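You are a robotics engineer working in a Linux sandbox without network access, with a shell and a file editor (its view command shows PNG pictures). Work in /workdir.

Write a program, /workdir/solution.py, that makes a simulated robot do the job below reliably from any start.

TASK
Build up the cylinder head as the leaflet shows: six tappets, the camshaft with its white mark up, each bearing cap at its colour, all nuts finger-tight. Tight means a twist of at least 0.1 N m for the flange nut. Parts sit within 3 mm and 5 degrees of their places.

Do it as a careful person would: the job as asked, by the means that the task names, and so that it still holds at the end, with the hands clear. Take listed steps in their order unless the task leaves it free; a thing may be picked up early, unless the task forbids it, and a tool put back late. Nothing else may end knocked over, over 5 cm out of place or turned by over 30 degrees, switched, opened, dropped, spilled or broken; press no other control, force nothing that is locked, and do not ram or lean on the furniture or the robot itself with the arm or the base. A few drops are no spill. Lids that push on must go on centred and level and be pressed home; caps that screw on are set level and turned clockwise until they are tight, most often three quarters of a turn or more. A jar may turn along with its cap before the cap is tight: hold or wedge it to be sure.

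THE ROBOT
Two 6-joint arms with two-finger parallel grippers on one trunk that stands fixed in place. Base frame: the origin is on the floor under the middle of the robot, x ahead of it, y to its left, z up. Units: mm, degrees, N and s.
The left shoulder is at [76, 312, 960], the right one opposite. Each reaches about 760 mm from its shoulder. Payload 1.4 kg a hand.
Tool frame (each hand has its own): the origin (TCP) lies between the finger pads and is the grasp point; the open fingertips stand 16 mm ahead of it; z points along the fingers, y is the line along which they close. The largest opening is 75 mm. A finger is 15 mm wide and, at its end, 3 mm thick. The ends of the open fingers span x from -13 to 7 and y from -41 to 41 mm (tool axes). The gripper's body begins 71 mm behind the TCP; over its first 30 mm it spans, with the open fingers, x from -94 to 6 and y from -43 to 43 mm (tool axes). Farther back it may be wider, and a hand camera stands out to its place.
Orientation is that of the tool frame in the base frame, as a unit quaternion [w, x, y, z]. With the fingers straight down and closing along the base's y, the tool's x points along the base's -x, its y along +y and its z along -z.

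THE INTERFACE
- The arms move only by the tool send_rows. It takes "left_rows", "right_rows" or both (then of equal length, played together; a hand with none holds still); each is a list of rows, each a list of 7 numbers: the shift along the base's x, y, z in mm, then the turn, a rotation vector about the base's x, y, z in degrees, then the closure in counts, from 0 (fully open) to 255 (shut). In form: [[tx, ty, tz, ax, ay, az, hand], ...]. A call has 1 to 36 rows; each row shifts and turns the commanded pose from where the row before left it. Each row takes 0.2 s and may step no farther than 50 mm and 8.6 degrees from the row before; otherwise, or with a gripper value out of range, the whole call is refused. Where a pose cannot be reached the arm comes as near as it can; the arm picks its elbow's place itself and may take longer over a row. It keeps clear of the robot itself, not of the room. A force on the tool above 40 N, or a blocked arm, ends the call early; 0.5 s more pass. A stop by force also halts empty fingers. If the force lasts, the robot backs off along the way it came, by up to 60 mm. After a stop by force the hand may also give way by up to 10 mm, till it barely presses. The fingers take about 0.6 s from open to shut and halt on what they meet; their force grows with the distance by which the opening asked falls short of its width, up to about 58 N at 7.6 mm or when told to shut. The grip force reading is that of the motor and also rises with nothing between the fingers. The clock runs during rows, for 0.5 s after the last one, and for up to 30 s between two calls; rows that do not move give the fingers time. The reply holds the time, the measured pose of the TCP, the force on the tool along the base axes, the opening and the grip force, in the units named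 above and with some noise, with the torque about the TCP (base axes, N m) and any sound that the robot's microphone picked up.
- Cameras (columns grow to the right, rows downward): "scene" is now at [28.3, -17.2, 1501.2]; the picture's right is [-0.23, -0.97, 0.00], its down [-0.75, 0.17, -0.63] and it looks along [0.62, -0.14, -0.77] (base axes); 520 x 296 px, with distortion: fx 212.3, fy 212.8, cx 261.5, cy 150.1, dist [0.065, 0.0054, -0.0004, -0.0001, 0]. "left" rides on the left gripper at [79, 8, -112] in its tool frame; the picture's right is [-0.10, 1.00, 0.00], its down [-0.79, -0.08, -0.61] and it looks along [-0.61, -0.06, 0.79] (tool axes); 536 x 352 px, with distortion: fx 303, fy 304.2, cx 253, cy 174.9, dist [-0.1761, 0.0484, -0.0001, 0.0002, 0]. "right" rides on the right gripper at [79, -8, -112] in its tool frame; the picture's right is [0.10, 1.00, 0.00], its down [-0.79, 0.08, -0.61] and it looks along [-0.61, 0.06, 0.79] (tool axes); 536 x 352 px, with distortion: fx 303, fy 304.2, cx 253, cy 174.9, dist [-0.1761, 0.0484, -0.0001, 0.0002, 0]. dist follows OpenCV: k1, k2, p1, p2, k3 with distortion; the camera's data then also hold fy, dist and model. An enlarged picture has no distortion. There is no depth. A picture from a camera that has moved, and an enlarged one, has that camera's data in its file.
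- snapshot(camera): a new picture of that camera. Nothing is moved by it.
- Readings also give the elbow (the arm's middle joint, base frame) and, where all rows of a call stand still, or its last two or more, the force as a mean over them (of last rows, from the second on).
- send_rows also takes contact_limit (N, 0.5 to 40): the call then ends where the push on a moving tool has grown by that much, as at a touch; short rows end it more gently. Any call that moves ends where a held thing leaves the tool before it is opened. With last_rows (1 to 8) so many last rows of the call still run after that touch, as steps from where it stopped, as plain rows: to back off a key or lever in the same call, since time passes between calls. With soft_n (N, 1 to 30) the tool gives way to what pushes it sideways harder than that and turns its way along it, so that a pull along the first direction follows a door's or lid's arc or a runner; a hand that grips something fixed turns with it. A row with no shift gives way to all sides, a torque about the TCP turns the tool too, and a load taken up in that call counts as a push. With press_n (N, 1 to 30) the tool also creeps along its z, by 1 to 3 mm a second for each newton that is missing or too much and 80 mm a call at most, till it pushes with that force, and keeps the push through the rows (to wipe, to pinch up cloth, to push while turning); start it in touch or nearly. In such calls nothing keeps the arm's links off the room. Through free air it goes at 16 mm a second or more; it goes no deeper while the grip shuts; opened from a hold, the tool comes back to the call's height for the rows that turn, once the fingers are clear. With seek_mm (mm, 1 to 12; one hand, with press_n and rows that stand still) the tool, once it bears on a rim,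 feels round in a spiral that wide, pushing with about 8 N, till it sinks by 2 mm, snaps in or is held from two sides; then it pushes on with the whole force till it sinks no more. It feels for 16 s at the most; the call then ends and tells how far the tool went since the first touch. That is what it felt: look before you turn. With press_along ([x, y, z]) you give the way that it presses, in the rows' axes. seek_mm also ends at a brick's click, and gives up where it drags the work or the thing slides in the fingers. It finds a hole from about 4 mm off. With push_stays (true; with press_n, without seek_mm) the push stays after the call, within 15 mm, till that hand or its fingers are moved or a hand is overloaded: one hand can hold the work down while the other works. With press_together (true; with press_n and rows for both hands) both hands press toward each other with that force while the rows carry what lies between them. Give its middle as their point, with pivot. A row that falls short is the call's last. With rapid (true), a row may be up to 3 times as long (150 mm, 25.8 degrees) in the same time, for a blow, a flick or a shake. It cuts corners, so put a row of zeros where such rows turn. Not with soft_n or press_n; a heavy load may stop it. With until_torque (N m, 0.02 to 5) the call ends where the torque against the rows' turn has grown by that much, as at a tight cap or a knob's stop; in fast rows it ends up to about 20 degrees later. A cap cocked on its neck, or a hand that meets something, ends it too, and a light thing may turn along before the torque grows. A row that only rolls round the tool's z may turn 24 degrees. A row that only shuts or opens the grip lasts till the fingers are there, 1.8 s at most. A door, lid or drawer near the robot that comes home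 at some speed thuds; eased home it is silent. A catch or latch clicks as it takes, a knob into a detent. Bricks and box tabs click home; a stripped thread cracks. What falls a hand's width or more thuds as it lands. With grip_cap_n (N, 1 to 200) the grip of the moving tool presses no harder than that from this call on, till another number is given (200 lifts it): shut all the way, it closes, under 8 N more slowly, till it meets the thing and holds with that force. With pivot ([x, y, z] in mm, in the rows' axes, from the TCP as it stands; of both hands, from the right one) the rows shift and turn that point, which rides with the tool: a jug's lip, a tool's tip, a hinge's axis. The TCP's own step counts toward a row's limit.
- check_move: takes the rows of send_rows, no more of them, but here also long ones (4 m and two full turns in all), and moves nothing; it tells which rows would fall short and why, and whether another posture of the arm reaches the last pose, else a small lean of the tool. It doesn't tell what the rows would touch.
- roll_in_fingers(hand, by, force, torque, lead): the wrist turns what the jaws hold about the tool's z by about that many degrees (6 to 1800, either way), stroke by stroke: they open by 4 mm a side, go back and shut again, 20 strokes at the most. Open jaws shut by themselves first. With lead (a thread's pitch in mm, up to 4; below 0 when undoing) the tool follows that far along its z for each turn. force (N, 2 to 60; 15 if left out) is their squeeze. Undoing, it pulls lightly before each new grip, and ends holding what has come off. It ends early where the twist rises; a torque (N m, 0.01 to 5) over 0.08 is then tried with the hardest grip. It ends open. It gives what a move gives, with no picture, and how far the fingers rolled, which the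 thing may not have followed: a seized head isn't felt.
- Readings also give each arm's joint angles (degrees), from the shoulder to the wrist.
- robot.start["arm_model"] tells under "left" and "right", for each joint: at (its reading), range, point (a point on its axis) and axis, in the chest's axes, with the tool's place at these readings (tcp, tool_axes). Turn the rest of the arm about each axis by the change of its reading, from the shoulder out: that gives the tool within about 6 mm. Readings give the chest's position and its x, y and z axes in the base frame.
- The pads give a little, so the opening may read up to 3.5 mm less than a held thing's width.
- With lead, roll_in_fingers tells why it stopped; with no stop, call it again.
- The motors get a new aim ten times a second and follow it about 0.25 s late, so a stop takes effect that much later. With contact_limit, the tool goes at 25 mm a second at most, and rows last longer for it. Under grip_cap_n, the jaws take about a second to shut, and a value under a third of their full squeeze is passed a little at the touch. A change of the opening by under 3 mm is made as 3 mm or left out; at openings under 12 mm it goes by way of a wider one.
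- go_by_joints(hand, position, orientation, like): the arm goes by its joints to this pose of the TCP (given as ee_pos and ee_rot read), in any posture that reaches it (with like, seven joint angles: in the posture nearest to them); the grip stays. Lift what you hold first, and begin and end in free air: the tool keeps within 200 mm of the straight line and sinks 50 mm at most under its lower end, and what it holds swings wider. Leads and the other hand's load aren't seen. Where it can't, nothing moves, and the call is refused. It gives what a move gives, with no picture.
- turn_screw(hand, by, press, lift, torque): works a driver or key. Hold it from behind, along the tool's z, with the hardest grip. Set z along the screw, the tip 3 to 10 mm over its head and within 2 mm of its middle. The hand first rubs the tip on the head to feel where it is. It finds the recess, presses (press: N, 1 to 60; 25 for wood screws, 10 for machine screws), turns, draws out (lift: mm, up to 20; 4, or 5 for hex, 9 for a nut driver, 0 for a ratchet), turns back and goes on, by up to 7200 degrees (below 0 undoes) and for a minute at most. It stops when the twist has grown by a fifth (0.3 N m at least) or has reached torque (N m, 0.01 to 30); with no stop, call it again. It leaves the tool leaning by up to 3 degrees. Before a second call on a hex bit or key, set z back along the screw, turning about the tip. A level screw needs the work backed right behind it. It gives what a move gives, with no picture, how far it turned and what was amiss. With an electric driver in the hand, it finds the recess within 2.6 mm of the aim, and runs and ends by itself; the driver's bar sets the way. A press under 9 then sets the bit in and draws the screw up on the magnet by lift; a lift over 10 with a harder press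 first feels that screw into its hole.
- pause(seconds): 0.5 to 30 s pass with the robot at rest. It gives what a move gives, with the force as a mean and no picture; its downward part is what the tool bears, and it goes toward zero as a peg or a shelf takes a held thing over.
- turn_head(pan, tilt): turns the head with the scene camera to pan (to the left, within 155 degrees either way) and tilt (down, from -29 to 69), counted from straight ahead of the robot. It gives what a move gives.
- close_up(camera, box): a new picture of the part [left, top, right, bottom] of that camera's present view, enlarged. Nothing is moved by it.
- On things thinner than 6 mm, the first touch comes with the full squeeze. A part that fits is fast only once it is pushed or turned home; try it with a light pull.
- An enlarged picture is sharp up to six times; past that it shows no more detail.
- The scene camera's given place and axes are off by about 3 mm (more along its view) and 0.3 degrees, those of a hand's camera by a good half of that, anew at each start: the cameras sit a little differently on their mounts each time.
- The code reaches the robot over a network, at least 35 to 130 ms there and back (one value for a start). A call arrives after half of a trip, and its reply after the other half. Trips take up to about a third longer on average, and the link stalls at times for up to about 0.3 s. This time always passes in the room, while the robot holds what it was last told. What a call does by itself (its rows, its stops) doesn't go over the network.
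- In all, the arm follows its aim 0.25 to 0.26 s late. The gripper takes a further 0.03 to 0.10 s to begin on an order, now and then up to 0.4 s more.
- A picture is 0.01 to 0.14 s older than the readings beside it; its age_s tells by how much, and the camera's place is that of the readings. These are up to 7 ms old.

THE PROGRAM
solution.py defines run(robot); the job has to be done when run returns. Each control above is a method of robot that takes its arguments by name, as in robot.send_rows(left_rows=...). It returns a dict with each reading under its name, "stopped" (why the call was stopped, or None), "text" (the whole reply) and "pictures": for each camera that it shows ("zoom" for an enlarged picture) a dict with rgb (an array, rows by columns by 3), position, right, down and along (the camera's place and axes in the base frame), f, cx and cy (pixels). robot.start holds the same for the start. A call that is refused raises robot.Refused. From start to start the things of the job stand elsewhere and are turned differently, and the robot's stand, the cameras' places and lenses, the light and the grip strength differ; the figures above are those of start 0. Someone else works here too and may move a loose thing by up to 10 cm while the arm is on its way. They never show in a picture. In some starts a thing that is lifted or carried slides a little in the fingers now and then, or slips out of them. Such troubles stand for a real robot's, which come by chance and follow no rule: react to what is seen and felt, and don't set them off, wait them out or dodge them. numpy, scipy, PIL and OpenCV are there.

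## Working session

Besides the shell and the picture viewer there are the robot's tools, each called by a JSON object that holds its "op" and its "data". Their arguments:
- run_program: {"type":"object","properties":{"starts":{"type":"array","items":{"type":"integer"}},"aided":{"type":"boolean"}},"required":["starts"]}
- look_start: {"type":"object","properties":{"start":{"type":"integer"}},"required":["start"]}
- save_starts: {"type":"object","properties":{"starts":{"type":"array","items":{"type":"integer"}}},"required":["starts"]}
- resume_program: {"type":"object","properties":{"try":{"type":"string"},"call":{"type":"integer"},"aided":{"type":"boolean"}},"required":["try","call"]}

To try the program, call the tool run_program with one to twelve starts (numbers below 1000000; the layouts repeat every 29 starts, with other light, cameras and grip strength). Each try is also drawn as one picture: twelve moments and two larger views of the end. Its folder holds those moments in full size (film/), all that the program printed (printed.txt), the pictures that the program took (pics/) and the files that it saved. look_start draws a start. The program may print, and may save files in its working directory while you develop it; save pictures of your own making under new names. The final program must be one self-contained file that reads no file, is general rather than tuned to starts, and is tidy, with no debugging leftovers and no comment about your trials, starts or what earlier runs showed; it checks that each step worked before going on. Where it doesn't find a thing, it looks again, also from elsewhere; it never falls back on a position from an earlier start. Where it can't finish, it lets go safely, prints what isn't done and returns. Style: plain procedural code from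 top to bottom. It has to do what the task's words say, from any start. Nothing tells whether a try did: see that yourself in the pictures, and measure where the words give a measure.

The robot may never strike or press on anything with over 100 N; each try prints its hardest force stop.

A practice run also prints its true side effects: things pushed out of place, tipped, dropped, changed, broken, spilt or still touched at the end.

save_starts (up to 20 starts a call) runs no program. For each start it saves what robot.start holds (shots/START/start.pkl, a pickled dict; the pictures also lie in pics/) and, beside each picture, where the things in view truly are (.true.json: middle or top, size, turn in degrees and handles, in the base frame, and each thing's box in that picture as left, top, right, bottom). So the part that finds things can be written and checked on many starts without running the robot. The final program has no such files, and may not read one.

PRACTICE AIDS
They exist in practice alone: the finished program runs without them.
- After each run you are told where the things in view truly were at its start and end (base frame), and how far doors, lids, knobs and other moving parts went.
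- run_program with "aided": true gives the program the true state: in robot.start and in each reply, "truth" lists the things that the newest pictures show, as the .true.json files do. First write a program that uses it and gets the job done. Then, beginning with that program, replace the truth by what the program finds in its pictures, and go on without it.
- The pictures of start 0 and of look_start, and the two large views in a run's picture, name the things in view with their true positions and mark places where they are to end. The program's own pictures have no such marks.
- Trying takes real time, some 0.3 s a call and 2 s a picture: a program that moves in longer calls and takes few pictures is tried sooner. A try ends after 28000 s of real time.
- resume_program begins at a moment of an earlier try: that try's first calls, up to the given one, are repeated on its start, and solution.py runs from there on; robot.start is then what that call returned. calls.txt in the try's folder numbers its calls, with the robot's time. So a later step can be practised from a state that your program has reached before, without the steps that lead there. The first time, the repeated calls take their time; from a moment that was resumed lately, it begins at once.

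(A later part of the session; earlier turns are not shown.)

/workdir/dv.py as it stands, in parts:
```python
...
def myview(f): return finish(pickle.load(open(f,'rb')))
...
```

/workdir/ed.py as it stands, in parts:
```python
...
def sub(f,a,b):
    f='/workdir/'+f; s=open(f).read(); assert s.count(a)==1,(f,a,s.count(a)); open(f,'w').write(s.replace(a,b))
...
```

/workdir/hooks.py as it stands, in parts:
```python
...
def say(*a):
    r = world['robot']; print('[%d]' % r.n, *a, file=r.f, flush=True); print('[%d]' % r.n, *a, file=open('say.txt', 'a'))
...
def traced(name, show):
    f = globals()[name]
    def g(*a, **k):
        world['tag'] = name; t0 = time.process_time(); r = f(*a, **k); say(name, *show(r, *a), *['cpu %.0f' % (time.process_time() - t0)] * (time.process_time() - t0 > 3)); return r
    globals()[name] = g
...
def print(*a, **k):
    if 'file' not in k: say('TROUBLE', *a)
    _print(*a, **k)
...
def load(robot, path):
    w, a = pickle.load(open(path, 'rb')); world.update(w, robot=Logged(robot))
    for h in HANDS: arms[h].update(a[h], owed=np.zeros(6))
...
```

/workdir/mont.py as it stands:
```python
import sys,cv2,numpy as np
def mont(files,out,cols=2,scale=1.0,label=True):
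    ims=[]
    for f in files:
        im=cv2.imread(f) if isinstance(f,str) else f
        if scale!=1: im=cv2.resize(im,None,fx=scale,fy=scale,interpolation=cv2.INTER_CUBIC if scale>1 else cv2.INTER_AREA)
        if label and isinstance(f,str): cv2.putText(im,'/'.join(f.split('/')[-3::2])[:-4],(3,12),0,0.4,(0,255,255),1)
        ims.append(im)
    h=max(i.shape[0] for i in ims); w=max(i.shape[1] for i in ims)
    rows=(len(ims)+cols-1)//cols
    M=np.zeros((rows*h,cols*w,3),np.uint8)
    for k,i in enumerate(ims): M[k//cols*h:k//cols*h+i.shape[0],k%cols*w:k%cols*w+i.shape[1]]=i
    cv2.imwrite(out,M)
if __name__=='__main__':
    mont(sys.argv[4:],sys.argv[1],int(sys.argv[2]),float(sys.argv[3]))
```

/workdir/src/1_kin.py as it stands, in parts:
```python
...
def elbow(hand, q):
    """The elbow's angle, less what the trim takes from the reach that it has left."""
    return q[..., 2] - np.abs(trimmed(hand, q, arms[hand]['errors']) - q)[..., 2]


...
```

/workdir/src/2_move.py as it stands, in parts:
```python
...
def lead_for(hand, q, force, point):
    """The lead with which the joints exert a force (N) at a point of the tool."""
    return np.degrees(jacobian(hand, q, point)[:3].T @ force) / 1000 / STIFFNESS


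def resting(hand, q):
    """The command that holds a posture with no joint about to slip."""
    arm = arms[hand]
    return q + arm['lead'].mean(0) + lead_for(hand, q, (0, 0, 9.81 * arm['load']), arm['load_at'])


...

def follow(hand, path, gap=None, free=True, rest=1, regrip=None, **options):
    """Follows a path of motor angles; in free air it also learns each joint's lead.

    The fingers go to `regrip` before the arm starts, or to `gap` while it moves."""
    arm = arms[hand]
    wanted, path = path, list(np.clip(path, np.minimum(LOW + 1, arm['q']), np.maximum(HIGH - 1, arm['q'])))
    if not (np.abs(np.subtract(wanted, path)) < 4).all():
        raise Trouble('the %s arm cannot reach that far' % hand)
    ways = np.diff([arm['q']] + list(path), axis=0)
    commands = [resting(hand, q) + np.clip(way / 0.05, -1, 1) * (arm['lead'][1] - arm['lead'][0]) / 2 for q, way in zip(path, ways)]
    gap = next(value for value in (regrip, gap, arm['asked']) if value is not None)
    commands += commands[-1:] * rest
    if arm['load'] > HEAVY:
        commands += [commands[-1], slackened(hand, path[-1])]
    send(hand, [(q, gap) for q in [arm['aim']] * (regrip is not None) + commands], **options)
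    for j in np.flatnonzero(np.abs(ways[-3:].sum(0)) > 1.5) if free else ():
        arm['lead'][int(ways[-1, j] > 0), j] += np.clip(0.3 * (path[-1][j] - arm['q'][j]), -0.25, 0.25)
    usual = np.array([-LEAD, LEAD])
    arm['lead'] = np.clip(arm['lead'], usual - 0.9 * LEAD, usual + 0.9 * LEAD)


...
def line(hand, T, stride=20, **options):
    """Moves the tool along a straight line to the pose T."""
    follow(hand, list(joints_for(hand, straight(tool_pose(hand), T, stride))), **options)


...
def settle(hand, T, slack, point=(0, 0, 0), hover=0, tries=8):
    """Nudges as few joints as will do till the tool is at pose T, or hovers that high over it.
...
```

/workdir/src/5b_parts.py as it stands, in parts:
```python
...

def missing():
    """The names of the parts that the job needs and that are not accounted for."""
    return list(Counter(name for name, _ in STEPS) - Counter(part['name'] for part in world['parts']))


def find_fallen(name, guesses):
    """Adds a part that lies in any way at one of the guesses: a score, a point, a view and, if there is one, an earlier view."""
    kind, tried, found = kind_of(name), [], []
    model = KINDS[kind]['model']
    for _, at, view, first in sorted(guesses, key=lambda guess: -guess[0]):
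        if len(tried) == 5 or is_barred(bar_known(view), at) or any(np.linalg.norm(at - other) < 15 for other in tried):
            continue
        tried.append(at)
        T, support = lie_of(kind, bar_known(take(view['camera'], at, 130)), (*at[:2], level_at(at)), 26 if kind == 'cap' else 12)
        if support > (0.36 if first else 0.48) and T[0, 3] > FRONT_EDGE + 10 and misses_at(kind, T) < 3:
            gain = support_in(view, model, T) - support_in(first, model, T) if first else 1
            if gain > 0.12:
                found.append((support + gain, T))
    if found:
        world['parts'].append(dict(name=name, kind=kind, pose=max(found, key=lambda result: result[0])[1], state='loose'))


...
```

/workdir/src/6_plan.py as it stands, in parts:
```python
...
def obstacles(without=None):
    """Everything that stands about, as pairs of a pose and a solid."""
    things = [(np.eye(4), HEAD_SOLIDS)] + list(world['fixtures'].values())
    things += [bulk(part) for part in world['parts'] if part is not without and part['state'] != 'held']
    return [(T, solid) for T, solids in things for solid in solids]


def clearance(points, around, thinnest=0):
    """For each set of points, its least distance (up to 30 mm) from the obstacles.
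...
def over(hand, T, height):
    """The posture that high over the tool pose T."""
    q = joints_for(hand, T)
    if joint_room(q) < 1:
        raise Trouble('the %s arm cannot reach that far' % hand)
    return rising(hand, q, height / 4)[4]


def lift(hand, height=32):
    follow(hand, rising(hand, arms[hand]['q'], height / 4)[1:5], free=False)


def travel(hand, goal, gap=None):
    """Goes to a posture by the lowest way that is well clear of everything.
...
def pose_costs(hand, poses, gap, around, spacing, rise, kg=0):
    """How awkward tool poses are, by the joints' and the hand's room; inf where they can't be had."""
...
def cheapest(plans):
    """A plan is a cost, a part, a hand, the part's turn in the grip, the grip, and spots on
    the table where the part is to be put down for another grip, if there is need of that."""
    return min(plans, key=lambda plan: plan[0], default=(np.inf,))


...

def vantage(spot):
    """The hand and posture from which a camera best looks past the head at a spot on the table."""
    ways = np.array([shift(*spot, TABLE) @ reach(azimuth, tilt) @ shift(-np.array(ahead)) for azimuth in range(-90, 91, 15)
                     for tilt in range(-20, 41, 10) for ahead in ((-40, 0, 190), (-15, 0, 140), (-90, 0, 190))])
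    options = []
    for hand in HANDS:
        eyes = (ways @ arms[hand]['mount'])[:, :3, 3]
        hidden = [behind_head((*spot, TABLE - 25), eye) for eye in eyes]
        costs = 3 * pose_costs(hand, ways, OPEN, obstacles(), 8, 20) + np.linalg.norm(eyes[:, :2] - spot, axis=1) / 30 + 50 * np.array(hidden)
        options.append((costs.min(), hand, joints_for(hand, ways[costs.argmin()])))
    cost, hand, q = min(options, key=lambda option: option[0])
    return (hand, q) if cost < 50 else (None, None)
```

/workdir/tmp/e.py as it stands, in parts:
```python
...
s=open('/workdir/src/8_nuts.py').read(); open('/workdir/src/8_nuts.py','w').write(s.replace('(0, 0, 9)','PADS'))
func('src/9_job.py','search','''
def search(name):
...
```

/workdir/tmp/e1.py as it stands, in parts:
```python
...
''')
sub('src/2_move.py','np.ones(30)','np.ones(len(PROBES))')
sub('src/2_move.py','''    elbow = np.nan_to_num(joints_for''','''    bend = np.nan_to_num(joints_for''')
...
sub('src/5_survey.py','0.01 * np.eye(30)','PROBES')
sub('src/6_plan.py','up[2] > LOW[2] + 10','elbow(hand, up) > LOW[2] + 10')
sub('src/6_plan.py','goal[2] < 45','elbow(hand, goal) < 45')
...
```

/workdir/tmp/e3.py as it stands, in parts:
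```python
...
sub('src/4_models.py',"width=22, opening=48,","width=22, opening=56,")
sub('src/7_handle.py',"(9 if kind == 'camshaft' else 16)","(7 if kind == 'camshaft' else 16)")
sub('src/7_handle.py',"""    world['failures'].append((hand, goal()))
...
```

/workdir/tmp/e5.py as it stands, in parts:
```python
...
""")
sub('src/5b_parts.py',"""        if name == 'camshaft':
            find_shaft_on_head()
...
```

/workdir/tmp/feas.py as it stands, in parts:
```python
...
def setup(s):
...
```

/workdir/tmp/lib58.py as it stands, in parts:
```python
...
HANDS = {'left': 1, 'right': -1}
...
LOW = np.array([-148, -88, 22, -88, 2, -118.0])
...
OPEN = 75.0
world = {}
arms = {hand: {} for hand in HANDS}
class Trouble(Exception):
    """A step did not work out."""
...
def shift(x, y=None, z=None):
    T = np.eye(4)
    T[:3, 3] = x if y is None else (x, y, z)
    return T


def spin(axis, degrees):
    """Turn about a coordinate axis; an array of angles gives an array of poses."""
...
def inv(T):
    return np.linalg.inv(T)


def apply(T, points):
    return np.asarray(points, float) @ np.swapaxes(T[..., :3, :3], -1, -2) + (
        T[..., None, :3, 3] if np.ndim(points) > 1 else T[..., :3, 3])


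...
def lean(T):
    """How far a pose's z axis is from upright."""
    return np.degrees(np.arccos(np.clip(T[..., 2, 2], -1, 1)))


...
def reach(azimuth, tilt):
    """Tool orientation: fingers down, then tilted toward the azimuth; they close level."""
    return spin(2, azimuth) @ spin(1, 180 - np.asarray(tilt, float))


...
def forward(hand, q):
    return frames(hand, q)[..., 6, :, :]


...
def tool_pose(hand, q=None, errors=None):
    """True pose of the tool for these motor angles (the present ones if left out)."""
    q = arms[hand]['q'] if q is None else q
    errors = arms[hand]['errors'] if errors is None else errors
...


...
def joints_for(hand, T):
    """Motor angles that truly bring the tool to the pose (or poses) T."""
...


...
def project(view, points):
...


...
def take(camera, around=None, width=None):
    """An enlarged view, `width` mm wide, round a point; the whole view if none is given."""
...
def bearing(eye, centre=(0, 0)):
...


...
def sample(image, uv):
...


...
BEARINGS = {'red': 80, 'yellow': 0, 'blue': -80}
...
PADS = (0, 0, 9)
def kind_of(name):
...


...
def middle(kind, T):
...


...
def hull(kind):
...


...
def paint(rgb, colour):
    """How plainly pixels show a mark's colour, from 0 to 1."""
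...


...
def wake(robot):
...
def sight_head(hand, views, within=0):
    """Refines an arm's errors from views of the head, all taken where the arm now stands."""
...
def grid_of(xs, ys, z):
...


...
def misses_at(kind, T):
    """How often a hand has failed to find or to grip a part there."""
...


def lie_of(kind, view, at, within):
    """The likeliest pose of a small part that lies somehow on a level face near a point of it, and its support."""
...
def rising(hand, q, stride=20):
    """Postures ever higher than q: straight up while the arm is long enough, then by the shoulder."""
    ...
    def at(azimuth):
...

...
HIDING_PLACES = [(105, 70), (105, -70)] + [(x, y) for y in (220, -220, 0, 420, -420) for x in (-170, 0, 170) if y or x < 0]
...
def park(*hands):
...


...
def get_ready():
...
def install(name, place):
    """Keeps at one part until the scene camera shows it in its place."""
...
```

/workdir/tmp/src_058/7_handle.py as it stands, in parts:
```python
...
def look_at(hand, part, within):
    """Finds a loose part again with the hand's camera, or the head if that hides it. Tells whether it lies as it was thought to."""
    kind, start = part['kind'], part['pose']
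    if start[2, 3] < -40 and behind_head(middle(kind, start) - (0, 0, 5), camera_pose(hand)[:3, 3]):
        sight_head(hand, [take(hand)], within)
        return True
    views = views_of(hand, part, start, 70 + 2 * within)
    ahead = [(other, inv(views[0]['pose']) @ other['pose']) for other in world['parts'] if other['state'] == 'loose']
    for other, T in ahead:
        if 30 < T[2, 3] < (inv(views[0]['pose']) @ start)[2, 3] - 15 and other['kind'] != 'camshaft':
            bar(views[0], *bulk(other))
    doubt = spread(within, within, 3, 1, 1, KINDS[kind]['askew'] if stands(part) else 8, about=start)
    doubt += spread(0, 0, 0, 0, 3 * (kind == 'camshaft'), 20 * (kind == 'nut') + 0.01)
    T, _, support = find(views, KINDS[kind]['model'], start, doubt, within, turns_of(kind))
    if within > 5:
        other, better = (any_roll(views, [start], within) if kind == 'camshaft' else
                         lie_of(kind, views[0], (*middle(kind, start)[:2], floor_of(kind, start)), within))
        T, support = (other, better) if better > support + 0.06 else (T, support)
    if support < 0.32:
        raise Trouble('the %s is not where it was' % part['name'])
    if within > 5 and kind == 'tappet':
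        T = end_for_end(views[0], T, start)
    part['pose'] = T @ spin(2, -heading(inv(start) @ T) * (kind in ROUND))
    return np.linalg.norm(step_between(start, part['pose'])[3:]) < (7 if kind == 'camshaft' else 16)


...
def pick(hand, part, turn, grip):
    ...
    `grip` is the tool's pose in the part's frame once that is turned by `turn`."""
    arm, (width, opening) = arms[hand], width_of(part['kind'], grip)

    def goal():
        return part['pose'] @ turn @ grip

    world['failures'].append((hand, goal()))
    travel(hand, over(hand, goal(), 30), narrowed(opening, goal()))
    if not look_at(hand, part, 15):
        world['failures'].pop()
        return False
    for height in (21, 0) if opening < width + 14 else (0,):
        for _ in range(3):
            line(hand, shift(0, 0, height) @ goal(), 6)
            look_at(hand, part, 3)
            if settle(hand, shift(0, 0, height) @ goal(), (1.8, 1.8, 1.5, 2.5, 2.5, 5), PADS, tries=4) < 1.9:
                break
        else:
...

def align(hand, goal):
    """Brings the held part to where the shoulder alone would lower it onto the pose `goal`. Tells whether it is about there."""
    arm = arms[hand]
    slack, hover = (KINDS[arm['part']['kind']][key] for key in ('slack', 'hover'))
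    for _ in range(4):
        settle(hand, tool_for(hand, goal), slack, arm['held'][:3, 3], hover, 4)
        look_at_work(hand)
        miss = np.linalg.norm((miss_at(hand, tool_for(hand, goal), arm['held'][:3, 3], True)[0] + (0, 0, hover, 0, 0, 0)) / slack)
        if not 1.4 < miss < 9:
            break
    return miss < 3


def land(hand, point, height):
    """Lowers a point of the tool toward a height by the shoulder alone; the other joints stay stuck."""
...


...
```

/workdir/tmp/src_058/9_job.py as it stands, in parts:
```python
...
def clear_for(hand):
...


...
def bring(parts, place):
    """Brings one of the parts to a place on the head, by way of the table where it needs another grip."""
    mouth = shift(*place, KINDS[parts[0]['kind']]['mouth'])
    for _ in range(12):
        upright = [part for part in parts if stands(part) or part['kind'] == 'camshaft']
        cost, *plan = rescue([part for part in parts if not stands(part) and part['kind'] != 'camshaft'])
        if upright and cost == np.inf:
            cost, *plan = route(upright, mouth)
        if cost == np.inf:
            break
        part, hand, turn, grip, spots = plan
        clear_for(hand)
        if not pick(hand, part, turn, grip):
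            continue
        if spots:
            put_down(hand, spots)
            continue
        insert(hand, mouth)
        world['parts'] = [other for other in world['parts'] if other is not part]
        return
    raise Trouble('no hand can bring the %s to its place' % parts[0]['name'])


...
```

```bash
cd /workdir && cat ed.py && cat > tmp/e2.py <<'EOF'
from ed import *
sub('src/2_move.py', '''def follow(hand, path, gap=None, free=True, rest=1, regrip=None, **options):
    """Follows a path of motor angles; in free air it also learns each joint's lead.
''', '''def follow(hand, path, gap=None, free=True, rest=1, regrip=None, down=0, **options):
    """Follows a path of motor angles, bearing `down` with so many N; in free air it also learns each joint's lead.
''')
sub('src/2_move.py', '''    commands = [resting(hand, q) + np.clip(way / 0.05, -1, 1) * (arm['lead'][1] - arm['lead'][0]) / 2 for q, way in zip(path, ways)]
''', '''    commands = [resting(hand, q) + np.clip(way / 0.05, -1, 1) * (arm['lead'][1] - arm['lead'][0]) / 2
                + lead_for(hand, q, (0, 0, -down), PADS) for q, way in zip(path, ways)]
''')
sub('src/6_plan.py', '''def vantage(spot):''', '''def raking(part):
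    """The easiest way to draw a part nearer with shut fingertips on its top: the cost, the hand, its pose, and the shift."""
    outline, around, options = apply(part['pose'], hull(part['kind'])), obstacles(part), []
    top = shift(*middle(part['kind'], part['pose'])[:2], outline[:, 2].max())
    beyond, tilt, roll = np.array(list(itertools.product((6, 2, -2), range(30, 71, 5), (0, -45, 45, -70, 70, -90, 90)))).T
    for hand, veer in itertools.product(HANDS, (0, -25, 25, -50, 50)):
        outward = spin(2, bearing(top[:3, 3], apply(world['base'], (60, 300 * HANDS[hand], 0))))
        poses = top @ outward @ np.array([shift(x, 0, 0) for x in beyond]) @ reach(0, tilt) @ shift(-4, 0, -15) @ spin(2, roll)
        way = apply(outward @ spin(2, veer), (-60, 0, 0))
        room = clearance(outline + np.linspace(way / 4, way, 4)[:, None], around).min()
        costs = sum(pose_costs(hand, shift(share * way) @ poses, 0, around, 6, 25) for share in (0, 0.5, 1))
        costs += tilt / 5 - beyond + abs(veer) / 5 + (60 / room if room > 1 else np.inf)
        options.append((costs.min(), hand, poses[costs.argmin()], way))
    return cheapest(options)


def vantage(spot):''')
sub('src/7_handle.py', '''    if not look_at(hand, part, 15):
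''', '''    if not (look_at(hand, part, 15) and elbow(hand, joints_for(hand, goal())) > LOW[2] + 2):
''')
sub('src/7_handle.py', '''def align(hand, goal):''', '''def rake(part):
    """Draws a part that lies too far off for a grip toward the robot."""
    for within in (15, 15, 4):
        cost, hand, T, way = raking(part)
        if cost == np.inf:
            raise Trouble('no hand reaches the %s' % part['name'])
        before = middle(part['kind'], part['pose'])
        clear_for(hand)
        travel(hand, over(hand, T, 25), 0)
        look_at(hand, part, within)
        off = middle(part['kind'], part['pose']) - before
        if np.linalg.norm(off) < 3:
            break
    T = shift(off) @ T
    line(hand, shift(0, 0, 10) @ T, 5)
    settle(hand, T, (2, 3, 4, 6, 6, 6), PADS, 7, 4)
    land(hand, PADS, apply(T, PADS)[2] - 3)
    line(hand, shift(way) @ tool_pose(hand), 4, free=False, down=2.5)
    lift(hand, 48)


def align(hand, goal):''')
sub('src/9_job.py', '''        if cost == np.inf:
            break
        part, hand, turn, grip, spots = plan
''', '''        if parts[0]['kind'] != 'camshaft' and (cost == np.inf or misses_at(plan[0]['kind'], plan[0]['pose']) > 1):
            effort, part = min(((raking(part)[0], part) for part in parts), key=lambda option: option[0])
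            if effort < np.inf:
                return rake(part)
        if cost == np.inf:
            break
        part, hand, turn, grip, spots = plan
''')
EOF
./py tmp/e2.py; ./mk.sh; cat > tmp/t32.py <<'EOF'
from dv import *
import time
w,a=pickle.load(open('tmp/s225.pkl','rb')); world.update(w)
for h in HANDS: arms[h].update(a[h])
p=world['parts'][0]; t=time.time(); c,h,T,way=raking(p); print(c,h,way,joints_for(h,T),joints_for(h,shift(way)@T),apply(T,(0,0,15)),lean(T),time.time()-t)
EOF
./py tmp/t32.py; grep -n "" runs/058_start217/printed.txt | head -30
```

```text
import re
def sub(f,a,b):
    f='/workdir/'+f; s=open(f).read(); assert s.count(a)==1,(f,a,s.count(a)); open(f,'w').write(s.replace(a,b))
def func(f,name,new):
    f='/workdir/'+f; s=open(f).read(); i=s.index('def %s('%name); m=re.compile(r'\n\n\n(?=\S)|\n*\Z').search(s,i)
    open(f,'w').write(s[:i]+new.strip('\n')+s[m.start():] if new else s[:i]+s[m.end():])
23.23770032897758 right [-59.73  -5.72   0.  ] [ 10.98  79.35  60.02 -22.56  94.93 -67.74] [ 11.4   67.96  87.39 -38.32  95.34 -67.62] [ 208.45 -230.32  -66.23] 110.0 0.48871779441833496
1:At the tappet: the tappet has slipped out
2:At the tappet: the tappet is not where it was
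3:At the tappet: the left arm did not get there: out of reach
4:At the tappet: the right arm did not get there: out of reach
5:At the tappet: the left arm did not get there: out of reach
6:At the tappet: the tappet is not where it was
7:At the tappet: the left arm did not get there: out of reach
8:At the tappet: the left arm did not get there: out of reach
9:At the tappet: no tappet is to be found
10:At the tappet: the right arm did not get there: out of reach
11:At the tappet: the left arm did not get there: out of reach
12:At the tappet: the tappet is not where it was
13:At the tappet: the left arm did not get there: out of reach
14:At the tappet: the right arm did not get there: out of reach
15:At the tappet: no tappet is to be found
16:At the tappet: the left arm did not get there: out of reach
17:At the tappet: the tappet is not where it was
18:At the tappet: the left arm did not get there: out of reach
19:Giving up: the tappet could not be fitted
20:Not done: the tappet at (0, -100) on the head
21:Not done: the camshaft at (0, 0) on the head
22:Not done: the red cap at (0, 80) on the head
23:Not done: the yellow cap at (0, 0) on the head
24:Not done: the blue cap at (0, -80) on the head
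25:Not done: the nut at (24, 0) on the head
26:Not done: the nut at (-24, 0) on the head
27:Not done: the nut at (24, 80) on the head
28:Not done: the nut at (-24, 80) on the head
29:Not done: the nut at (24, -80) on the head
30:Not done: the nut at (-24, -80) on the head
```

```bash
cd /workdir && ls runs/058_start217/ && grep -n -i "out of reach" runs/058_start217/calls.txt | head; sed -n 1,3p runs/058_start217/calls.txt | cut -c1-300; cat > tmp/t33.py <<'EOF'
from tmp.feas import *
setup(14)
for spot in HIDING_PLACES:
    h,q=vantage(spot)
    if h: print(spot,h,q.round(),forward(h,q)[:3,3].round(),[ (r.round().tolist(),forward(h,r)[:3,3].round().tolist()) for r in rising(h,q)[12:13]])
    else: print(spot,None)
EOF
./py tmp/t33.py; grep -h "out of reach" runs/0[45]*/log.txt | cut -c1-420 | head -8
```

```text
calls.txt
film
film.png
pics
printed.txt
solution.py
1 1.6 s go_by_joints
2 3.3 s go_by_joints
3 4.7 s turn_head
(105, 70) left [ 12.  30.  99.  22.  61. -41.] [504. 152. 861.] [([12.0, 36.0, 32.0, 83.0, 61.0, -41.0], [504.0, 152.0, 1101.0])]
(105, -70) right [  4.  33.  84.  45.  65. -52.] [ 515. -232.  886.] [([4.0, 23.0, 47.0, 79.0, 65.0, -52.0], [491.0, -234.0, 1119.0])]
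(-170, 220) left [  1.  10. 124.  51.  71.  75.] [314. 203. 878.] [([1.0, -10.0, 99.0, 83.0, 71.0, 75.0], [296.0, 203.0, 1067.0])]
(0, 220) left [-0. 36. 86. 58. 70. 90.] [475. 204. 878.] [([-0.0, 18.0, 63.0, 84.0, 70.0, 90.0], [452.0, 204.0, 1099.0])]
(170, 220) left [ 18.  34. 100.   7. 101.  14.] [544. 170. 839.] [([18.0, 31.0, 48.0, 62.0, 101.0, 14.0], [544.0, 170.0, 1079.0])]
(-170, -220) right [-23.   8. 126.  53.  72.  66.] [ 305. -304.  878.] [([-23.0, -14.0, 106.0, 82.0, 72.0, 66.0], [289.0, -297.0, 1050.0])]
(0, -220) right [-14.  40.  79.  65.  71.  75.] [ 475. -304.  878.] [([-14.0, 18.0, 65.0, 82.0, 71.0, 75.0], [453.0, -298.0, 1089.0])]
(170, -220) right [ 4. 38. 85. 27. 92.  3.] [ 562. -270.  855.] [([4.0, 33.0, 39.0, 71.0, 92.0, 3.0], [548.0, -271.0, 1097.0])]
(-170, 0) right [ 24.  21. 109.  52.  70.  83.] [322. -79. 878.] [([24.0, 3.0, 84.0, 83.0, 70.0, 83.0], [304.0, -87.0, 1083.0])]
(-170, 420) left [ 14.   5. 130.  50. 109. -75.] [305. 336. 878.] [([14.0, -15.0, 105.0, 83.0, 109.0, -75.0], [288.0, 340.0, 1061.0])]
(0, 420) left [  8.  38.  83.  62. 110. -81.] [475. 336. 878.] [([8.0, 18.0, 65.0, 83.0, 110.0, -81.0], [452.0, 340.0, 1093.0])]
(170, 420) left [-9. 39. 83. 28. 86. -8.] [562. 370. 855.] [([-9.0, 35.0, 35.0, 73.0, 86.0, -8.0], [548.0, 368.0, 1098.0])]
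(-170, -420) right [ -9.  10. 124.  48. 110. -83.] [ 314. -437.  878.] [([-9.0, -10.0, 99.0, 81.0, 110.0, -83.0], [296.0, -435.0, 1071.0])]
(0, -420) right [ -5.  36.  86.  56. 110. -96.] [ 475. -436.  878.] [([-5.0, 18.0, 63.0, 82.0, 110.0, -96.0], [452.0, -434.0, 1101.0])]
(170, -420) right [-17.  34. 100.   6.  89.  -1.] [ 547. -444.  839.] [([-17.0, 32.0, 47.0, 61.0, 89.0, -1.0], [547.0, -444.0, 1079.0])]
[1273] TROUBLE At the nut: the left arm did not get there: out of reach
[1878] TROUBLE At the nut: the right arm did not get there: out of reach
[632] TROUBLE At the nut: the right arm did not get there: out of reach
[633] TROUBLE While clearing away: the right arm did not get there: out of reach
```

```bash
cd /workdir && grep -l "out of reach" runs/0[3-6]*/log.txt; for f in $(grep -l "out of reach" runs/0[45]*/log.txt); do echo == $f; grep -B3 -m1 "TROUBLE.*out of reach" $f | cut -c1-700; done; grep -h -i "reach" runs/0[45]*/log.txt | grep -v TROUBLE | cut -c1-600 | head -5
```

```text
runs/041_start145/log.txt
runs/041_start148/log.txt
== runs/041_start145/log.txt
1272 send_rows {'left_rows': 17} t 2758.4 ([647.5, 25.1, 907.8], [0.3, 0.6, -0.6], [0.0, -0.03, -0.03], 28.1, 0.0, [33, 75, 0, 15, 48, 133, 43]) ['stops so far: 1']
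[1272] nudge [0.   0.   2.51 0.   0.94 0.  ] [ 0.    5.33 -9.79  6.6   1.99  0.68]
1273 send_rows {'left_rows': 19} t 2759.6 ([635.6, 12.1, 928.3], [-0.3, 0.3, 1.0], [0.03, 0.06, -0.05], 28.1, 0.0, [38, 76, 0, 14, 45, 149, 44]) ['stops so far: 1']
[1273] TROUBLE At the nut: the left arm did not get there: out of reach
== runs/041_start148/log.txt
[630] settle 6.28 [26.14 -2.09 78.7 ]
631 send_rows {'right_rows': 32, 'grip_cap_n': 40, 'until_torque': 0.2} t 1227.7 ([545.1, 21.9, 904.6], [-4.0, -5.7, -1.1], [0.08, 0.02, 0.05], 0.0, 0.0, [42, 55, 0, 49, 47, 131, 60]) []
632 send_rows {'right_rows': 20} t 1229.1 ([551.7, 31.8, 909.4], [3.7, 2.2, 1.0], [0.02, 0.03, 0.02], 27.9, 0.0, [42, 55, 0, 49, 45, 130, 61]) []
[632] TROUBLE At the nut: the right arm did not get there: out of reach
```

```bash
cd /workdir && python3 - <<'EOF'
import pickle,numpy as np
s=pickle.load(open('shots/0/start.pkl','rb'))
for j in s['arm_model']['right']['joints'] if 'joints' in s['arm_model']['right'] else s['arm_model']['right'].items(): print(j)
EOF
```

```text
('at', [29.01, 12.73, 0.0, 80.96, 86.34, 89.27, 28.38])
('range', [[-148.0, 173.0], [-88.0, 118.0], [0.0, 0.0], [2.0, 175.0], [-88.0, 88.0], [2.0, 178.0], [-118.0, 118.0]])
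('point', [[60.0, -300.0, -40.9], [77.5, -290.3, 0.0], [77.5, -290.3, 0.0], [128.3, -262.1, 257.5], [345.5, -141.6, 301.6], [380.1, -122.5, 227.6], [345.3, -141.3, 192.3]])
('axis', [[0.0, 0.0, 1.0], [-0.485, 0.8745, 0.0], [0.0, 0.0, 0.0], [-0.485, 0.8745, 0.0], [-0.485, 0.8745, 0.0], [-0.8745, -0.485, 0.0004], [-0.0065, 0.011, -0.9999]])
('slides', [False, False, False, False, False, False, False])
('tcp', [300.4, -140.3, 61.6])
('tool_axes', [[-0.9999, -0.011, 0.0064], [-0.0109, 0.9999, 0.0111], [-0.0065, 0.011, -0.9999]])
```

```bash
cd /workdir && cat dv.py; cat > tmp/t34.py <<'EOF'
from dv import *
import re
for run in sorted(glob.glob('runs/04[18]_*')):
    if not os.path.exists(run+'/say.txt'): continue
    name=None; out=''
    for l in open(run+'/say.txt'):
        m=re.match(r'\[(\d+)\] route ===== (\w+ cap|\w+)',l)
        if m: name=m.group(2); first=True
        m=re.match(r'\[(\d+)\] look_at True (\S+) \[(.*?)\]',l)
        if m and name and name.endswith('cap') and first:
            first=False
            f=run+'/my/%04d.pkl'%int(m.group(1))
            if not os.path.exists(f): continue
            v=myview(f); at=np.array(m.group(3).split(),float)
            T,s=lie_of('cap',v,(*at[:2],at[2]-9),5)
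            marks=sample(v['rgb'],project(v,apply(T,grid_of(np.linspace(-11,11,9),(-3,0,3),18.2))))
            out+=' | %s l%d '%(name[:3],lean(T))+' '.join('%.2f'%paint(marks,c).mean() for c in BEARINGS)
    print(run[5:],out)
EOF
./py tmp/t34.py
```

```text
import sys; sys.path.insert(0,'/workdir')
import lib; from lib import *
import json,pickle,glob
from mont import mont
np.set_printoptions(precision=2,suppress=True,linewidth=200)
def finish(v):
    v['rgb']=np.asarray(v['rgb'],'f4')/255; v['smooth']=cv2.GaussianBlur(np.sqrt(v['rgb']),(0,0),.7); H,W=v['rgb'].shape[:2]
    v['barred']=np.unpackbits(v['barred'])[:H*W].reshape(H,W) if 'barred' in v else np.zeros((H,W),'u1'); return v
def oldview(f):
    j=json.load(open(f+'.json')); return finish(dict(camera='scene',f=j['f'],centre=np.array([j['cx'],j['cy']]),rgb=cv2.imread(f+'.png')[:,:,::-1],pose=camera_in_base(j)))
def myview(f): return finish(pickle.load(open(f,'rb')))
def draw(v,items=(),sc=1.5,text=None,crop=None):
    im=cv2.resize((v['rgb'][:,:,::-1]*255).astype('u1'),None,fx=sc,fy=sc,interpolation=cv2.INTER_CUBIC); pts=[]
    for k,(model,T) in enumerate(items):
        uv=outline_in(v,model,T)[1] if callable(model) else project(v,apply(T,model)); pts.append(uv)
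        for u in uv: cv2.circle(im,tuple(np.clip((u+.5)*sc*16-8,-1e6,1e6).astype(int)),14,[(0,255,0),(255,0,255),(0,0,255),(255,255,0)][k%4],-1,cv2.LINE_AA,4)
    if crop: im=cv2.getRectSubPix(im,crop,tuple(((pts[0].max(0)+pts[0].min(0))/2*sc).astype(float)))
    if v['camera']!='scene': im=im[::-1,::-1].copy()
    if text is not None: cv2.putText(im,str(text),(4,16),0,.5,(0,255,255),1)
    return im
def truths(s):
    T={}
    for c in ['scene','left','right']:
        for t in json.load(open(f'/workdir/shots/{s%29}/pics/000_{c}.true.json'))['things']: T[(t['name'],tuple(t['centre']))]=t
    return list(T.values())
def bundle(items,make,g,doubt,stages=((2.5,1.5),(1.5,1),(1,),(1,),(1,)),reg=.05,fixed=()):
    """items: list of [views,start,T]; make(g,item)->model. Refines the params g."""
    keys=[k for k in g if k not in fixed]
    for blurs in stages:
        N=np.eye(len(keys))*reg; rhs=np.zeros(len(keys)); sups=[]
        for it in items:
            model=make(g,it); it[2],cov,sup=fit(it[0],model,it[1],doubt,it[2],blurs); T=it[2]; sups.append(sup); A=[];B=[];b=[];blur=blurs[-1]
            for v in it[0]:
                M=inv(v['pose'])@T; eye=inv(M)[:3,3]; E=model(eye); pts,uv,n=outline_in(v,model,T)
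                if len(pts)<4: continue
                idx=np.abs(E[None,:,:3]-pts[:,None]).sum(2).argmin(1); dP=[]
                for k in keys:
                    E2=make({**g,k:g[k]+1e-4},it)(eye); dP.append((E2[idx,:3]-pts)/1e-4 if len(E2)==len(E) else 0*pts)
                off,w=edges_near(v,uv,n,int(2*blur+1.5)); vo=w*np.exp(-.5*(off/blur)**2); r=off[np.arange(len(off)),vo.argmax(1)]; sw=np.sqrt(vo.max(1))[:,None]/blur
                seen=apply(M,pts); sl=np.c_[n,-(n*seen[:,:2]).sum(1)/seen[:,2]]*v['f']/seen[:,2:]@M[:3,:3]
                A.append(np.c_[sl,np.radians(np.cross(pts,sl))]*sw); B.append(np.einsum('kij,ij->ik',np.clip(dP,-50,50),sl)*sw); b.append(r*sw[:,0])
            if not A: continue
            L=np.linalg.cholesky(inv(doubt)).T
            A=np.vstack(A+[L]);B=np.vstack(B+[np.zeros((6,len(keys)))]);b=np.concatenate(b+[-L@six(inv(it[1])@T)]); Q=np.linalg.qr(A)[0]; B=B-Q@(Q.T@B); N+=B.T@B; rhs+=B.T@b
        for k,x in zip(keys,np.linalg.solve(N,rhs)): g[k]+=x
    print({k:round(float(x),2) for k,x in g.items()},'support',np.round(sups,2))
    return g
world.update(parts=[],fixtures={},misses=[],failures=[])
def view7(n):
    v=pickle.load(open('/workdir/runs/007_start16/my/%03d.pkl'%n,'rb'))
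    return finish(dict(camera=v['cam'],f=v['f'],centre=np.array([v['cx'],v['cy']]),rgb=v['rgb'],pose=camera_in_base(v),n=n))
Traceback (most recent call last):
  File "/workdir/tmp/t34.py", line 4, in <module>
    if not os.path.exists(run+'/say.txt'): continue
           ^^
NameError: name 'os' is not defined. Did you forget to import 'os'?
```

```bash
cd /workdir && sed -i 's/^import re/import re,os/' tmp/t34.py && ./py tmp/t34.py
```

```text
041_start145  | red l0 1.00 0.00 0.00 | red l0 1.00 0.00 0.00 | yel l0 0.00 1.00 0.00 | yel l0 0.00 1.00 0.00 | blu l0 0.00 0.00 1.00
041_start146  | red l1 0.99 0.00 0.00 | yel l1 0.00 1.00 0.00 | blu l0 0.00 0.00 1.00
041_start148  | red l0 1.00 0.00 0.00 | red l0 1.00 0.00 0.00 | yel l0 0.00 1.00 0.00 | blu l1 0.00 0.00 1.00
041_start151  | red l0 1.00 0.00 0.00 | red l90 0.00 0.00 0.00 | yel l0 0.00 1.00 0.00 | yel l0 0.00 1.00 0.00 | yel l0 0.00 1.00 0.00 | yel l0 0.00 1.00 0.00 | yel l0 0.00 1.00 0.00
041_start156  | red l0 1.00 0.00 0.00 | yel l0 0.00 1.00 0.00 | blu l0 0.00 0.00 1.00
041_start160  | red l0 1.00 0.00 0.00 | red l0 1.00 0.00 0.00 | yel l0 0.00 1.00 0.00 | blu l0 0.00 0.00 1.00
041_start164  | red l0 1.00 0.00 0.00 | yel l0 0.00 1.00 0.00 | blu l0 0.00 0.00 1.00 | blu l0 0.00 0.00 1.00
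041_start167  | red l0 1.00 0.00 0.00 | red l0 1.00 0.00 0.00 | yel l1 0.00 1.00 0.00 | yel l90 0.00 0.00 0.00
048_start174  | red l0 1.00 0.00 0.00 | red l0 1.00 0.00 0.00 | yel l0 0.00 1.00 0.00 | yel l0 0.00 1.00 0.00 | blu l0 0.00 0.00 1.00
048_start177  | red l0 1.00 0.00 0.00 | red l0 1.00 0.00 0.00 | yel l0 0.00 1.00 0.00 | blu l0 0.00 0.00 1.00
048_start180 
048_start181  | red l0 1.00 0.00 0.00 | yel l0 0.00 1.00 0.00 | blu l0 0.00 0.00 1.00
048_start183  | red l1 1.00 0.00 0.00 | yel l0 0.00 1.00 0.00 | blu l0 0.00 0.00 1.00
048_start189  | red l0 1.00 0.00 0.00 | red l0 1.00 0.00 0.00 | yel l0 0.00 1.00 0.00 | blu l0 0.00 0.00 1.00
048_start195  | red l0 1.00 0.00 0.00 | red l0 1.00 0.00 0.00 | yel l1 0.00 1.00 0.00 | yel l1 0.00 1.00 0.00 | blu l0 0.00 0.00 1.00
048_start196  | red l0 1.00 0.00 0.00 | red l1 1.00 0.00 0.00 | yel l0 0.00 1.00 0.00 | yel l0 0.00 1.00 0.00
```

```bash
cd /workdir && cat > tmp/e3.py <<'EOF'
from ed import *
sub('src/5b_parts.py', '''def missing():''', '''def is_another_cap(view, name, T):
    """Whether a cap that stands at pose T shows the mark of another colour."""
    if kind_of(name) != 'cap' or lean(T) > 12:
        return False
    mark = sample(view['rgb'], project(view, apply(T, grid_of(np.linspace(-11, 11, 9), (-3, 0, 3), 18.2))))
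    return any(paint(mark, colour).mean() > 0.6 for colour in BEARINGS if colour not in name)


def missing():''')
sub('src/5b_parts.py', '''            if gain > 0.12:
''', '''            if gain > 0.12 and not is_another_cap(view, name, T):
''')
sub('src/7_handle.py', '''    if support < 0.32:
''', '''    if support < 0.32 or is_another_cap(views[0], part['name'], T):
''')
EOF
./py tmp/e3.py; cat > exp_p.py <<'EOF'
traced('raking', lambda r, p: (round(r[0], 1), r[1], r[2][:3, 3], 'lean', round(lean(r[2])), r[3]))
traced('rake', lambda r, p: ())
traced('line', lambda r, h, *a: (apply(tool_pose(h), (0, 0, 15)), arms[h]['q'].round(1), arms[h]['force']))
def run(robot):
    wake(robot); get_ready()
    if inv(world['base'])[0, 3] > 500:
        return install('blue cap', (0, -80))
    for spot in HIDING_PLACES:
        hand, q = vantage(spot)
        if hand:
            try:
                clear_for(hand); travel(hand, q, OPEN); sight_head(hand, [take(hand)])
            except Trouble as e: print(spot, q.round(), e)
    park(*HANDS)
_follow = follow
def follow(h, path, *a, **k):
    try: _follow(h, path, *a, **k)
    except Trouble as e:
        say('follow failed', np.round(path).tolist(), arms[h]['q'].round(), world['robot'].reply['text'][-400:]); raise
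EOF
./mk.sh exp_p.py
```

```text
(no output)
```

{"op": "run_program", "data": {"starts": [225,217]}}

```text
start 225: the program ran to its end; ended at 682 s after 366 calls; force stops 0; side effects: none; picture: runs/061_start225/film.png
truly, at the start (base frame, mm): bucket tappet middle [451.0, 192.0, 752.0], turned 42.0 degrees; bucket tappet middle [436.0, 248.0, 752.0], turned -58.0 degrees; bucket tappet middle [466.0, 326.0, 752.0], turned -142.0 degrees; bucket tappet middle [545.0, 206.0, 752.0], turned 158.0 degrees; bucket tappet middle [549.0, 270.0, 752.0], turned -77.0 degrees; bucket tappet middle [593.0, 354.0, 752.0], turned -56.0 degrees; camshaft middle [360.0, -175.0, 775.0], turned -99.0 degrees; red-marked bearing cap middle [610.0, -351.0, 749.0], turned -35.0 degrees; yellow-marked bearing cap middle [503.0, -317.0, 749.0], turned -4.0 degrees; blue-marked bearing cap middle [726.0, -232.0, 749.0], turned 20.0 degrees; flange nut middle [324.0, 144.0, 745.0], turned -29.0 degrees; flange nut middle [320.0, 255.0, 745.0], turned 154.0 degrees; flange nut middle [339.0, 327.0, 745.0], turned -6.0 degrees; flange nut middle [298.0, 36.0, 745.0], turned -62.0 degrees; flange nut middle [496.0, 244.0, 745.0], turned 45.0 degrees; flange nut middle [338.0, 215.0, 745.0], turned -7.0 degrees
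truly, at the end (base frame, mm): bucket tappet middle [451.0, 192.0, 752.0], turned 42.0 degrees; bucket tappet middle [436.0, 248.0, 752.0], turned -58.0 degrees; bucket tappet middle [466.0, 326.0, 752.0], turned -142.0 degrees; bucket tappet middle [545.0, 206.0, 752.0], turned 158.0 degrees; bucket tappet middle [549.0, 270.0, 752.0], turned -77.0 degrees; bucket tappet middle [593.0, 354.0, 752.0], turned -56.0 degrees; camshaft middle [360.0, -175.0, 775.0], turned -99.0 degrees; red-marked bearing cap middle [610.0, -351.0, 749.0], turned -35.0 degrees; yellow-marked bearing cap middle [503.0, -317.0, 749.0], turned -4.0 degrees; blue-marked bearing cap middle [525.0, -80.0, 864.0], turned 90.0 degrees; flange nut middle [324.0, 144.0, 745.0], turned -29.0 degrees; flange nut middle [320.0, 255.0, 745.0], turned 154.0 degrees; flange nut middle [339.0, 327.0, 745.0], turned -6.0 degrees; flange nut middle [298.0, 36.0, 745.0], turned -62.0 degrees; flange nut middle [338.0, 215.0, 745.0], turned -7.0 degrees

start 217: the program ran to its end; ended at 147 s after 102 calls; force stops 0; side effects: none; picture: runs/061_start217/film.png
truly, at the start (base frame, mm): bucket tappet middle [343.0, 122.0, 752.0], turned -131.0 degrees; bucket tappet middle [411.0, 224.0, 752.0], turned 131.0 degrees; bucket tappet middle [305.0, 179.0, 752.0], turned -142.0 degrees; bucket tappet middle [516.0, 187.0, 752.0], turned 79.0 degrees; bucket tappet middle [668.0, 99.0, 752.0], turned -165.0 degrees; bucket tappet middle [588.0, 241.0, 752.0], turned -59.0 degrees; camshaft middle [301.0, -360.0, 775.0], turned -104.0 degrees; red-marked bearing cap middle [439.0, -390.0, 749.0], turned -158.0 degrees; yellow-marked bearing cap middle [516.0, -345.0,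 749.0], turned 152.0 degrees; blue-marked bearing cap middle [613.0, -260.0, 749.0], turned 31.0 degrees; flange nut middle [416.0, 174.0, 745.0], turned 72.0 degrees; flange nut middle [282.0, 85.0, 745.0], turned -179.0 degrees; flange nut middle [253.0, 172.0, 745.0], turned -61.0 degrees; flange nut middle [348.0, 32.0, 745.0], turned -62.0 degrees; flange nut middle [464.0, 241.0, 745.0], turned 14.0 degrees; flange nut middle [372.0, 286.0, 745.0], turned 119.0 degrees
truly, at the end (base frame, mm): bucket tappet middle [343.0, 122.0, 752.0], turned -131.0 degrees; bucket tappet middle [411.0, 224.0, 752.0], turned 131.0 degrees; bucket tappet middle [305.0, 179.0, 752.0], turned -142.0 degrees; bucket tappet middle [516.0, 187.0, 752.0], turned 79.0 degrees; bucket tappet middle [668.0, 99.0, 752.0], turned -165.0 degrees; bucket tappet middle [588.0, 241.0, 752.0], turned -59.0 degrees; camshaft middle [301.0, -360.0, 775.0], turned -104.0 degrees; red-marked bearing cap middle [439.0, -390.0, 749.0], turned -158.0 degrees; yellow-marked bearing cap middle [516.0, -345.0, 749.0], turned 152.0 degrees; blue-marked bearing cap middle [613.0, -260.0, 749.0], turned 31.0 degrees; flange nut middle [416.0, 174.0, 745.0], turned 72.0 degrees; flange nut middle [282.0, 85.0, 745.0], turned -179.0 degrees; flange nut middle [253.0, 172.0, 745.0], turned -61.0 degrees; flange nut middle [348.0, 32.0, 745.0], turned -62.0 degrees; flange nut middle [464.0, 241.0, 745.0], turned 14.0 degrees; flange nut middle [372.0, 286.0, 745.0], turned 119.0 degrees
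```

```bash
cd /workdir; cat runs/061_start225/printed.txt; grep -v -E "nudge|sight|lead" runs/061_start225/say.txt | cut -c1-220 | sed -n 6,70p; echo; cat runs/061_start217/printed.txt; grep -E "vantage|failed|TROUBLE" runs/061_start217/say.txt | cut -c1-700
```

```text
[38] route none
[38] raking 18.7 right [ 195.18 -231.64  -60.03] lean 115 [-59.73  -5.72   0.  ]
[38] raking 18.7 right [ 195.18 -231.64  -60.03] lean 115 [-59.73  -5.72   0.  ]
[42] lie_of cap 42 [ 201. -231.  -88.] 0.7 1
[42] look_at True 0.7 [ 203.51 -233.67  -84.9 ] lean 1 cpu 3
[42] raking 20.7 right [ 197.63 -234.21  -65.37] lean 115 [-59.75  -5.47   0.  ]
[47] lie_of cap 47 [ 204. -234.  -94.] 0.7 0
[47] look_at True 0.7 [ 203.2  -231.74  -83.91] lean 0 cpu 3
[48] line [ 211.58 -236.04  -59.57] [  9.8  75.7  60.8 -15.1  94.7 -68.7] [-6.2 -0.8  3.9]
[50] settle 0.3 [ 199.49 -232.5   -57.57]
[51] land [ 197.24 -232.86  -64.25] [-0.15  1.62 -0.59  0.05  0.01 -0.15]
[52] line [ 145.9  -241.56  -88.29] [  9.9  66.9  88.  -31.6  93.1 -68.7] [ 5.  -0.3 -2.2]
[53] rake cpu 8
[58] newly_at None
[65] recognise {'camshaft': [[-167, -188]], 'cap': [[85, -351], [199, -231], [-23, -316]], 'tappet': [[68, 353], [-90, 248], [-74, 192], [20, 206], [24, 270], [-59, 326]], 'nut': [[-29, 243], [-186, 327], [-205, 254], [-
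[65] route none
[65] raking 18.1 right [ 193.54 -231.91  -60.03] lean 115 [-59.73  -5.71   0.  ]
[65] raking 18.1 right [ 193.54 -231.91  -60.03] lean 115 [-59.73  -5.71   0.  ]
[69] lie_of cap 69 [ 199. -231.  -88.] 0.69 1 cpu 3
[69] look_at True 0.69 [ 201.97 -236.17  -84.83] lean 1 cpu 3
[69] raking 19.8 right [ 196.09 -236.69  -65.3 ] lean 115 [-59.77  -5.26   0.  ]
[74] lie_of cap 74 [ 202. -236.  -94.] 0.71 0 cpu 3
[74] look_at True 0.71 [ 201.48 -232.68  -83.93] lean 0 cpu 3
[74] raking 19.5 right [ 195.6  -233.23  -64.81] lean 115 [-59.74  -5.57   0.  ]
[77] look_at True 0.73 [ 201.66 -231.67  -83.74] lean 0
[78] line [ 211.03 -235.95  -59.45] [  9.9  75.6  61.  -15.2  95.  -68.6] [-6.  -1.3  2.9]
[79] settle 0.9 [ 198.68 -232.64  -54.81]
[80] land [ 196.27 -233.01  -64.44] [-0.13  1.44 -0.29 -0.03  0.03 -0.16]
[81] line [ 143.37 -240.87  -88.11] [  9.3  65.7  88.4 -29.2  91.  -68.5] [ 5.5 -0.1 -2.9]
[82] rake cpu 9
[87] newly_at None
[94] recognise {'camshaft': [[-167, -188]], 'cap': [[85, -351], [197, -232], [-23, -316]], 'tappet': [[68, 353], [-89, 248], [-74, 192], [20, 206], [-59, 326], [24, 270]], 'nut': [[-29, 243], [-186, 327], [-205, 254], [-
[94] route none
[94] raking 17.5 right [ 191.57 -232.26  -60.01] lean 115 [-59.73  -5.69   0.  ]
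[94] raking 17.5 right [ 191.57 -232.26  -60.01] lean 115 [-59.73  -5.69   0.  ]
[98] lie_of cap 98 [ 197. -232.  -88.] 0.67 1 cpu 3
[98] look_at True 0.67 [ 198.23 -235.24  -84.22] lean 1 cpu 3
[98] raking 18.3 right [ 192.35 -235.77  -64.87] lean 115 [-59.76  -5.37   0.  ]
[103] lie_of cap 103 [ 198. -235.  -94.] 0.68 0
[103] look_at True 0.68 [ 199.55 -232.57  -84.08] lean 0 cpu 3
[104] line [ 209.07 -235.85  -57.07] [  9.9  74.7  62.7 -16.5  94.9 -68.7] [-6.4 -1.2  3.2]
[105] settle 0.81 [ 196.25 -232.94  -55.01]
[106] land [ 193.47 -233.39  -64.5 ] [-0.11  1.8  -0.64  0.17  0.04 -0.13]
[107] line [ 141.49 -241.13  -88.12] [ 10.1  66.2  89.2 -31.6  93.6 -68.4] [ 5.2  0.7 -2.6]
[108] rake cpu 8
[113] newly_at None
[120] recognise {'camshaft': [[-167, -188]], 'cap': [[85, -351], [197, -232], [-23, -316]], 'tappet': [[68, 354], [-89, 248], [-74, 192], [20, 206], [24, 270], [-59, 326]], 'nut': [[-29, 243], [-186, 327], [-205, 254], [
[120] route none
[120] raking 17.3 right [ 190.85 -232.44  -60.03] lean 115 [-59.73  -5.68   0.  ]
[120] raking 17.3 right [ 190.85 -232.44  -60.03] lean 115 [-59.73  -5.68   0.  ]
[124] lie_of cap 124 [ 197. -232.  -88.] 0.66 1
[124] look_at True 0.66 [ 197.46 -235.26  -84.  ] lean 1 cpu 3
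[124] raking 18.1 right [ 191.58 -235.79  -64.69] lean 115 [-59.76  -5.38   0.  ]
[129] lie_of cap 129 [ 197. -235.  -93.] 0.69 0
[129] look_at True 0.69 [ 198.48 -233.04  -83.74] lean 0 cpu 3
[130] line [ 206.53 -237.07  -59.22] [  9.9  74.4  63.9 -17.1  95.  -68.6] [-6.8 -1.1  3.2]
[131] settle 0.66 [ 193.43 -233.88  -59.28]
[132] land [ 192.16 -234.08  -64.48] [-0.11  1.71 -0.58  0.03  0.02 -0.08]
[133] line [ 140.71 -242.81  -88.09] [  9.9  66.1  89.7 -32.3  93.5 -68.5] [ 3.9  0.6 -4. ]
[134] rake cpu 8
[139] newly_at None
[146] recognise {'camshaft': [[-167, -188]], 'cap': [[85, -351], [195, -232], [-23, -316]], 'tappet': [[68, 354], [-89, 248], [-74, 192], [20, 206], [24, 270], [-59, 326]], 'nut': [[-29, 243], [-186, 327], [-205, 254], [
[146] route none
[146] raking 17.0 right [ 189.18 -232.71  -60.06] lean 115 [-59.73  -5.67   0.  ]
[146] raking 17.0 right [ 189.18 -232.71  -60.06] lean 115 [-59.73  -5.67   0.  ]

[36] vantage (105, 70) left [ 40.18 182.27  56.54  76.37 132.27 -20.46]
[39] vantage (105, -70) right [  40.18 -182.27   56.54  -76.37  132.27   20.46]
[45] vantage (-170, 220) left [-161.26  252.64   48.69   99.37 -129.49   17.52]
[51] vantage (0, 220) left [  -0.    253.79   48.69  116.4  -116.4    20.52]
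[54] vantage (170, 220) left [ 89.84 241.48  25.74  19.6  148.89  -5.25]
[57] vantage (-170, -220) right [-170.   -253.79   48.69 -116.4  -116.4   -20.52]
[63] vantage (0, -220) right [  -0.   -253.79   48.69 -116.4  -116.4   -20.52]
[67] vantage (170, -220) right [  87.01 -220.     25.74   -0.    150.     -0.  ]
[70] vantage (-170, 0) right [-153.11  -29.26   48.69  -81.04 -140.36  -14.29]
[75] vantage (-170, 420) left [-170.    386.21   48.69 -116.4  -116.4   -20.52]
[81] vantage (0, 420) left [  -0.    386.21   48.69 -116.4  -116.4   -20.52]
[84] vantage (170, 420) left [ 87.01 420.    25.74  -0.   150.    -0.  ]
[87] vantage (-170, -420) right [-153.11 -390.74   48.69   81.04 -140.36   14.29]
[93] vantage (0, -420) right [   8.74 -387.36   48.69   99.37 -129.49   17.52]
[96] vantage (170, -420) right [  68.52 -420.      9.6     0.    140.      0.  ]
```

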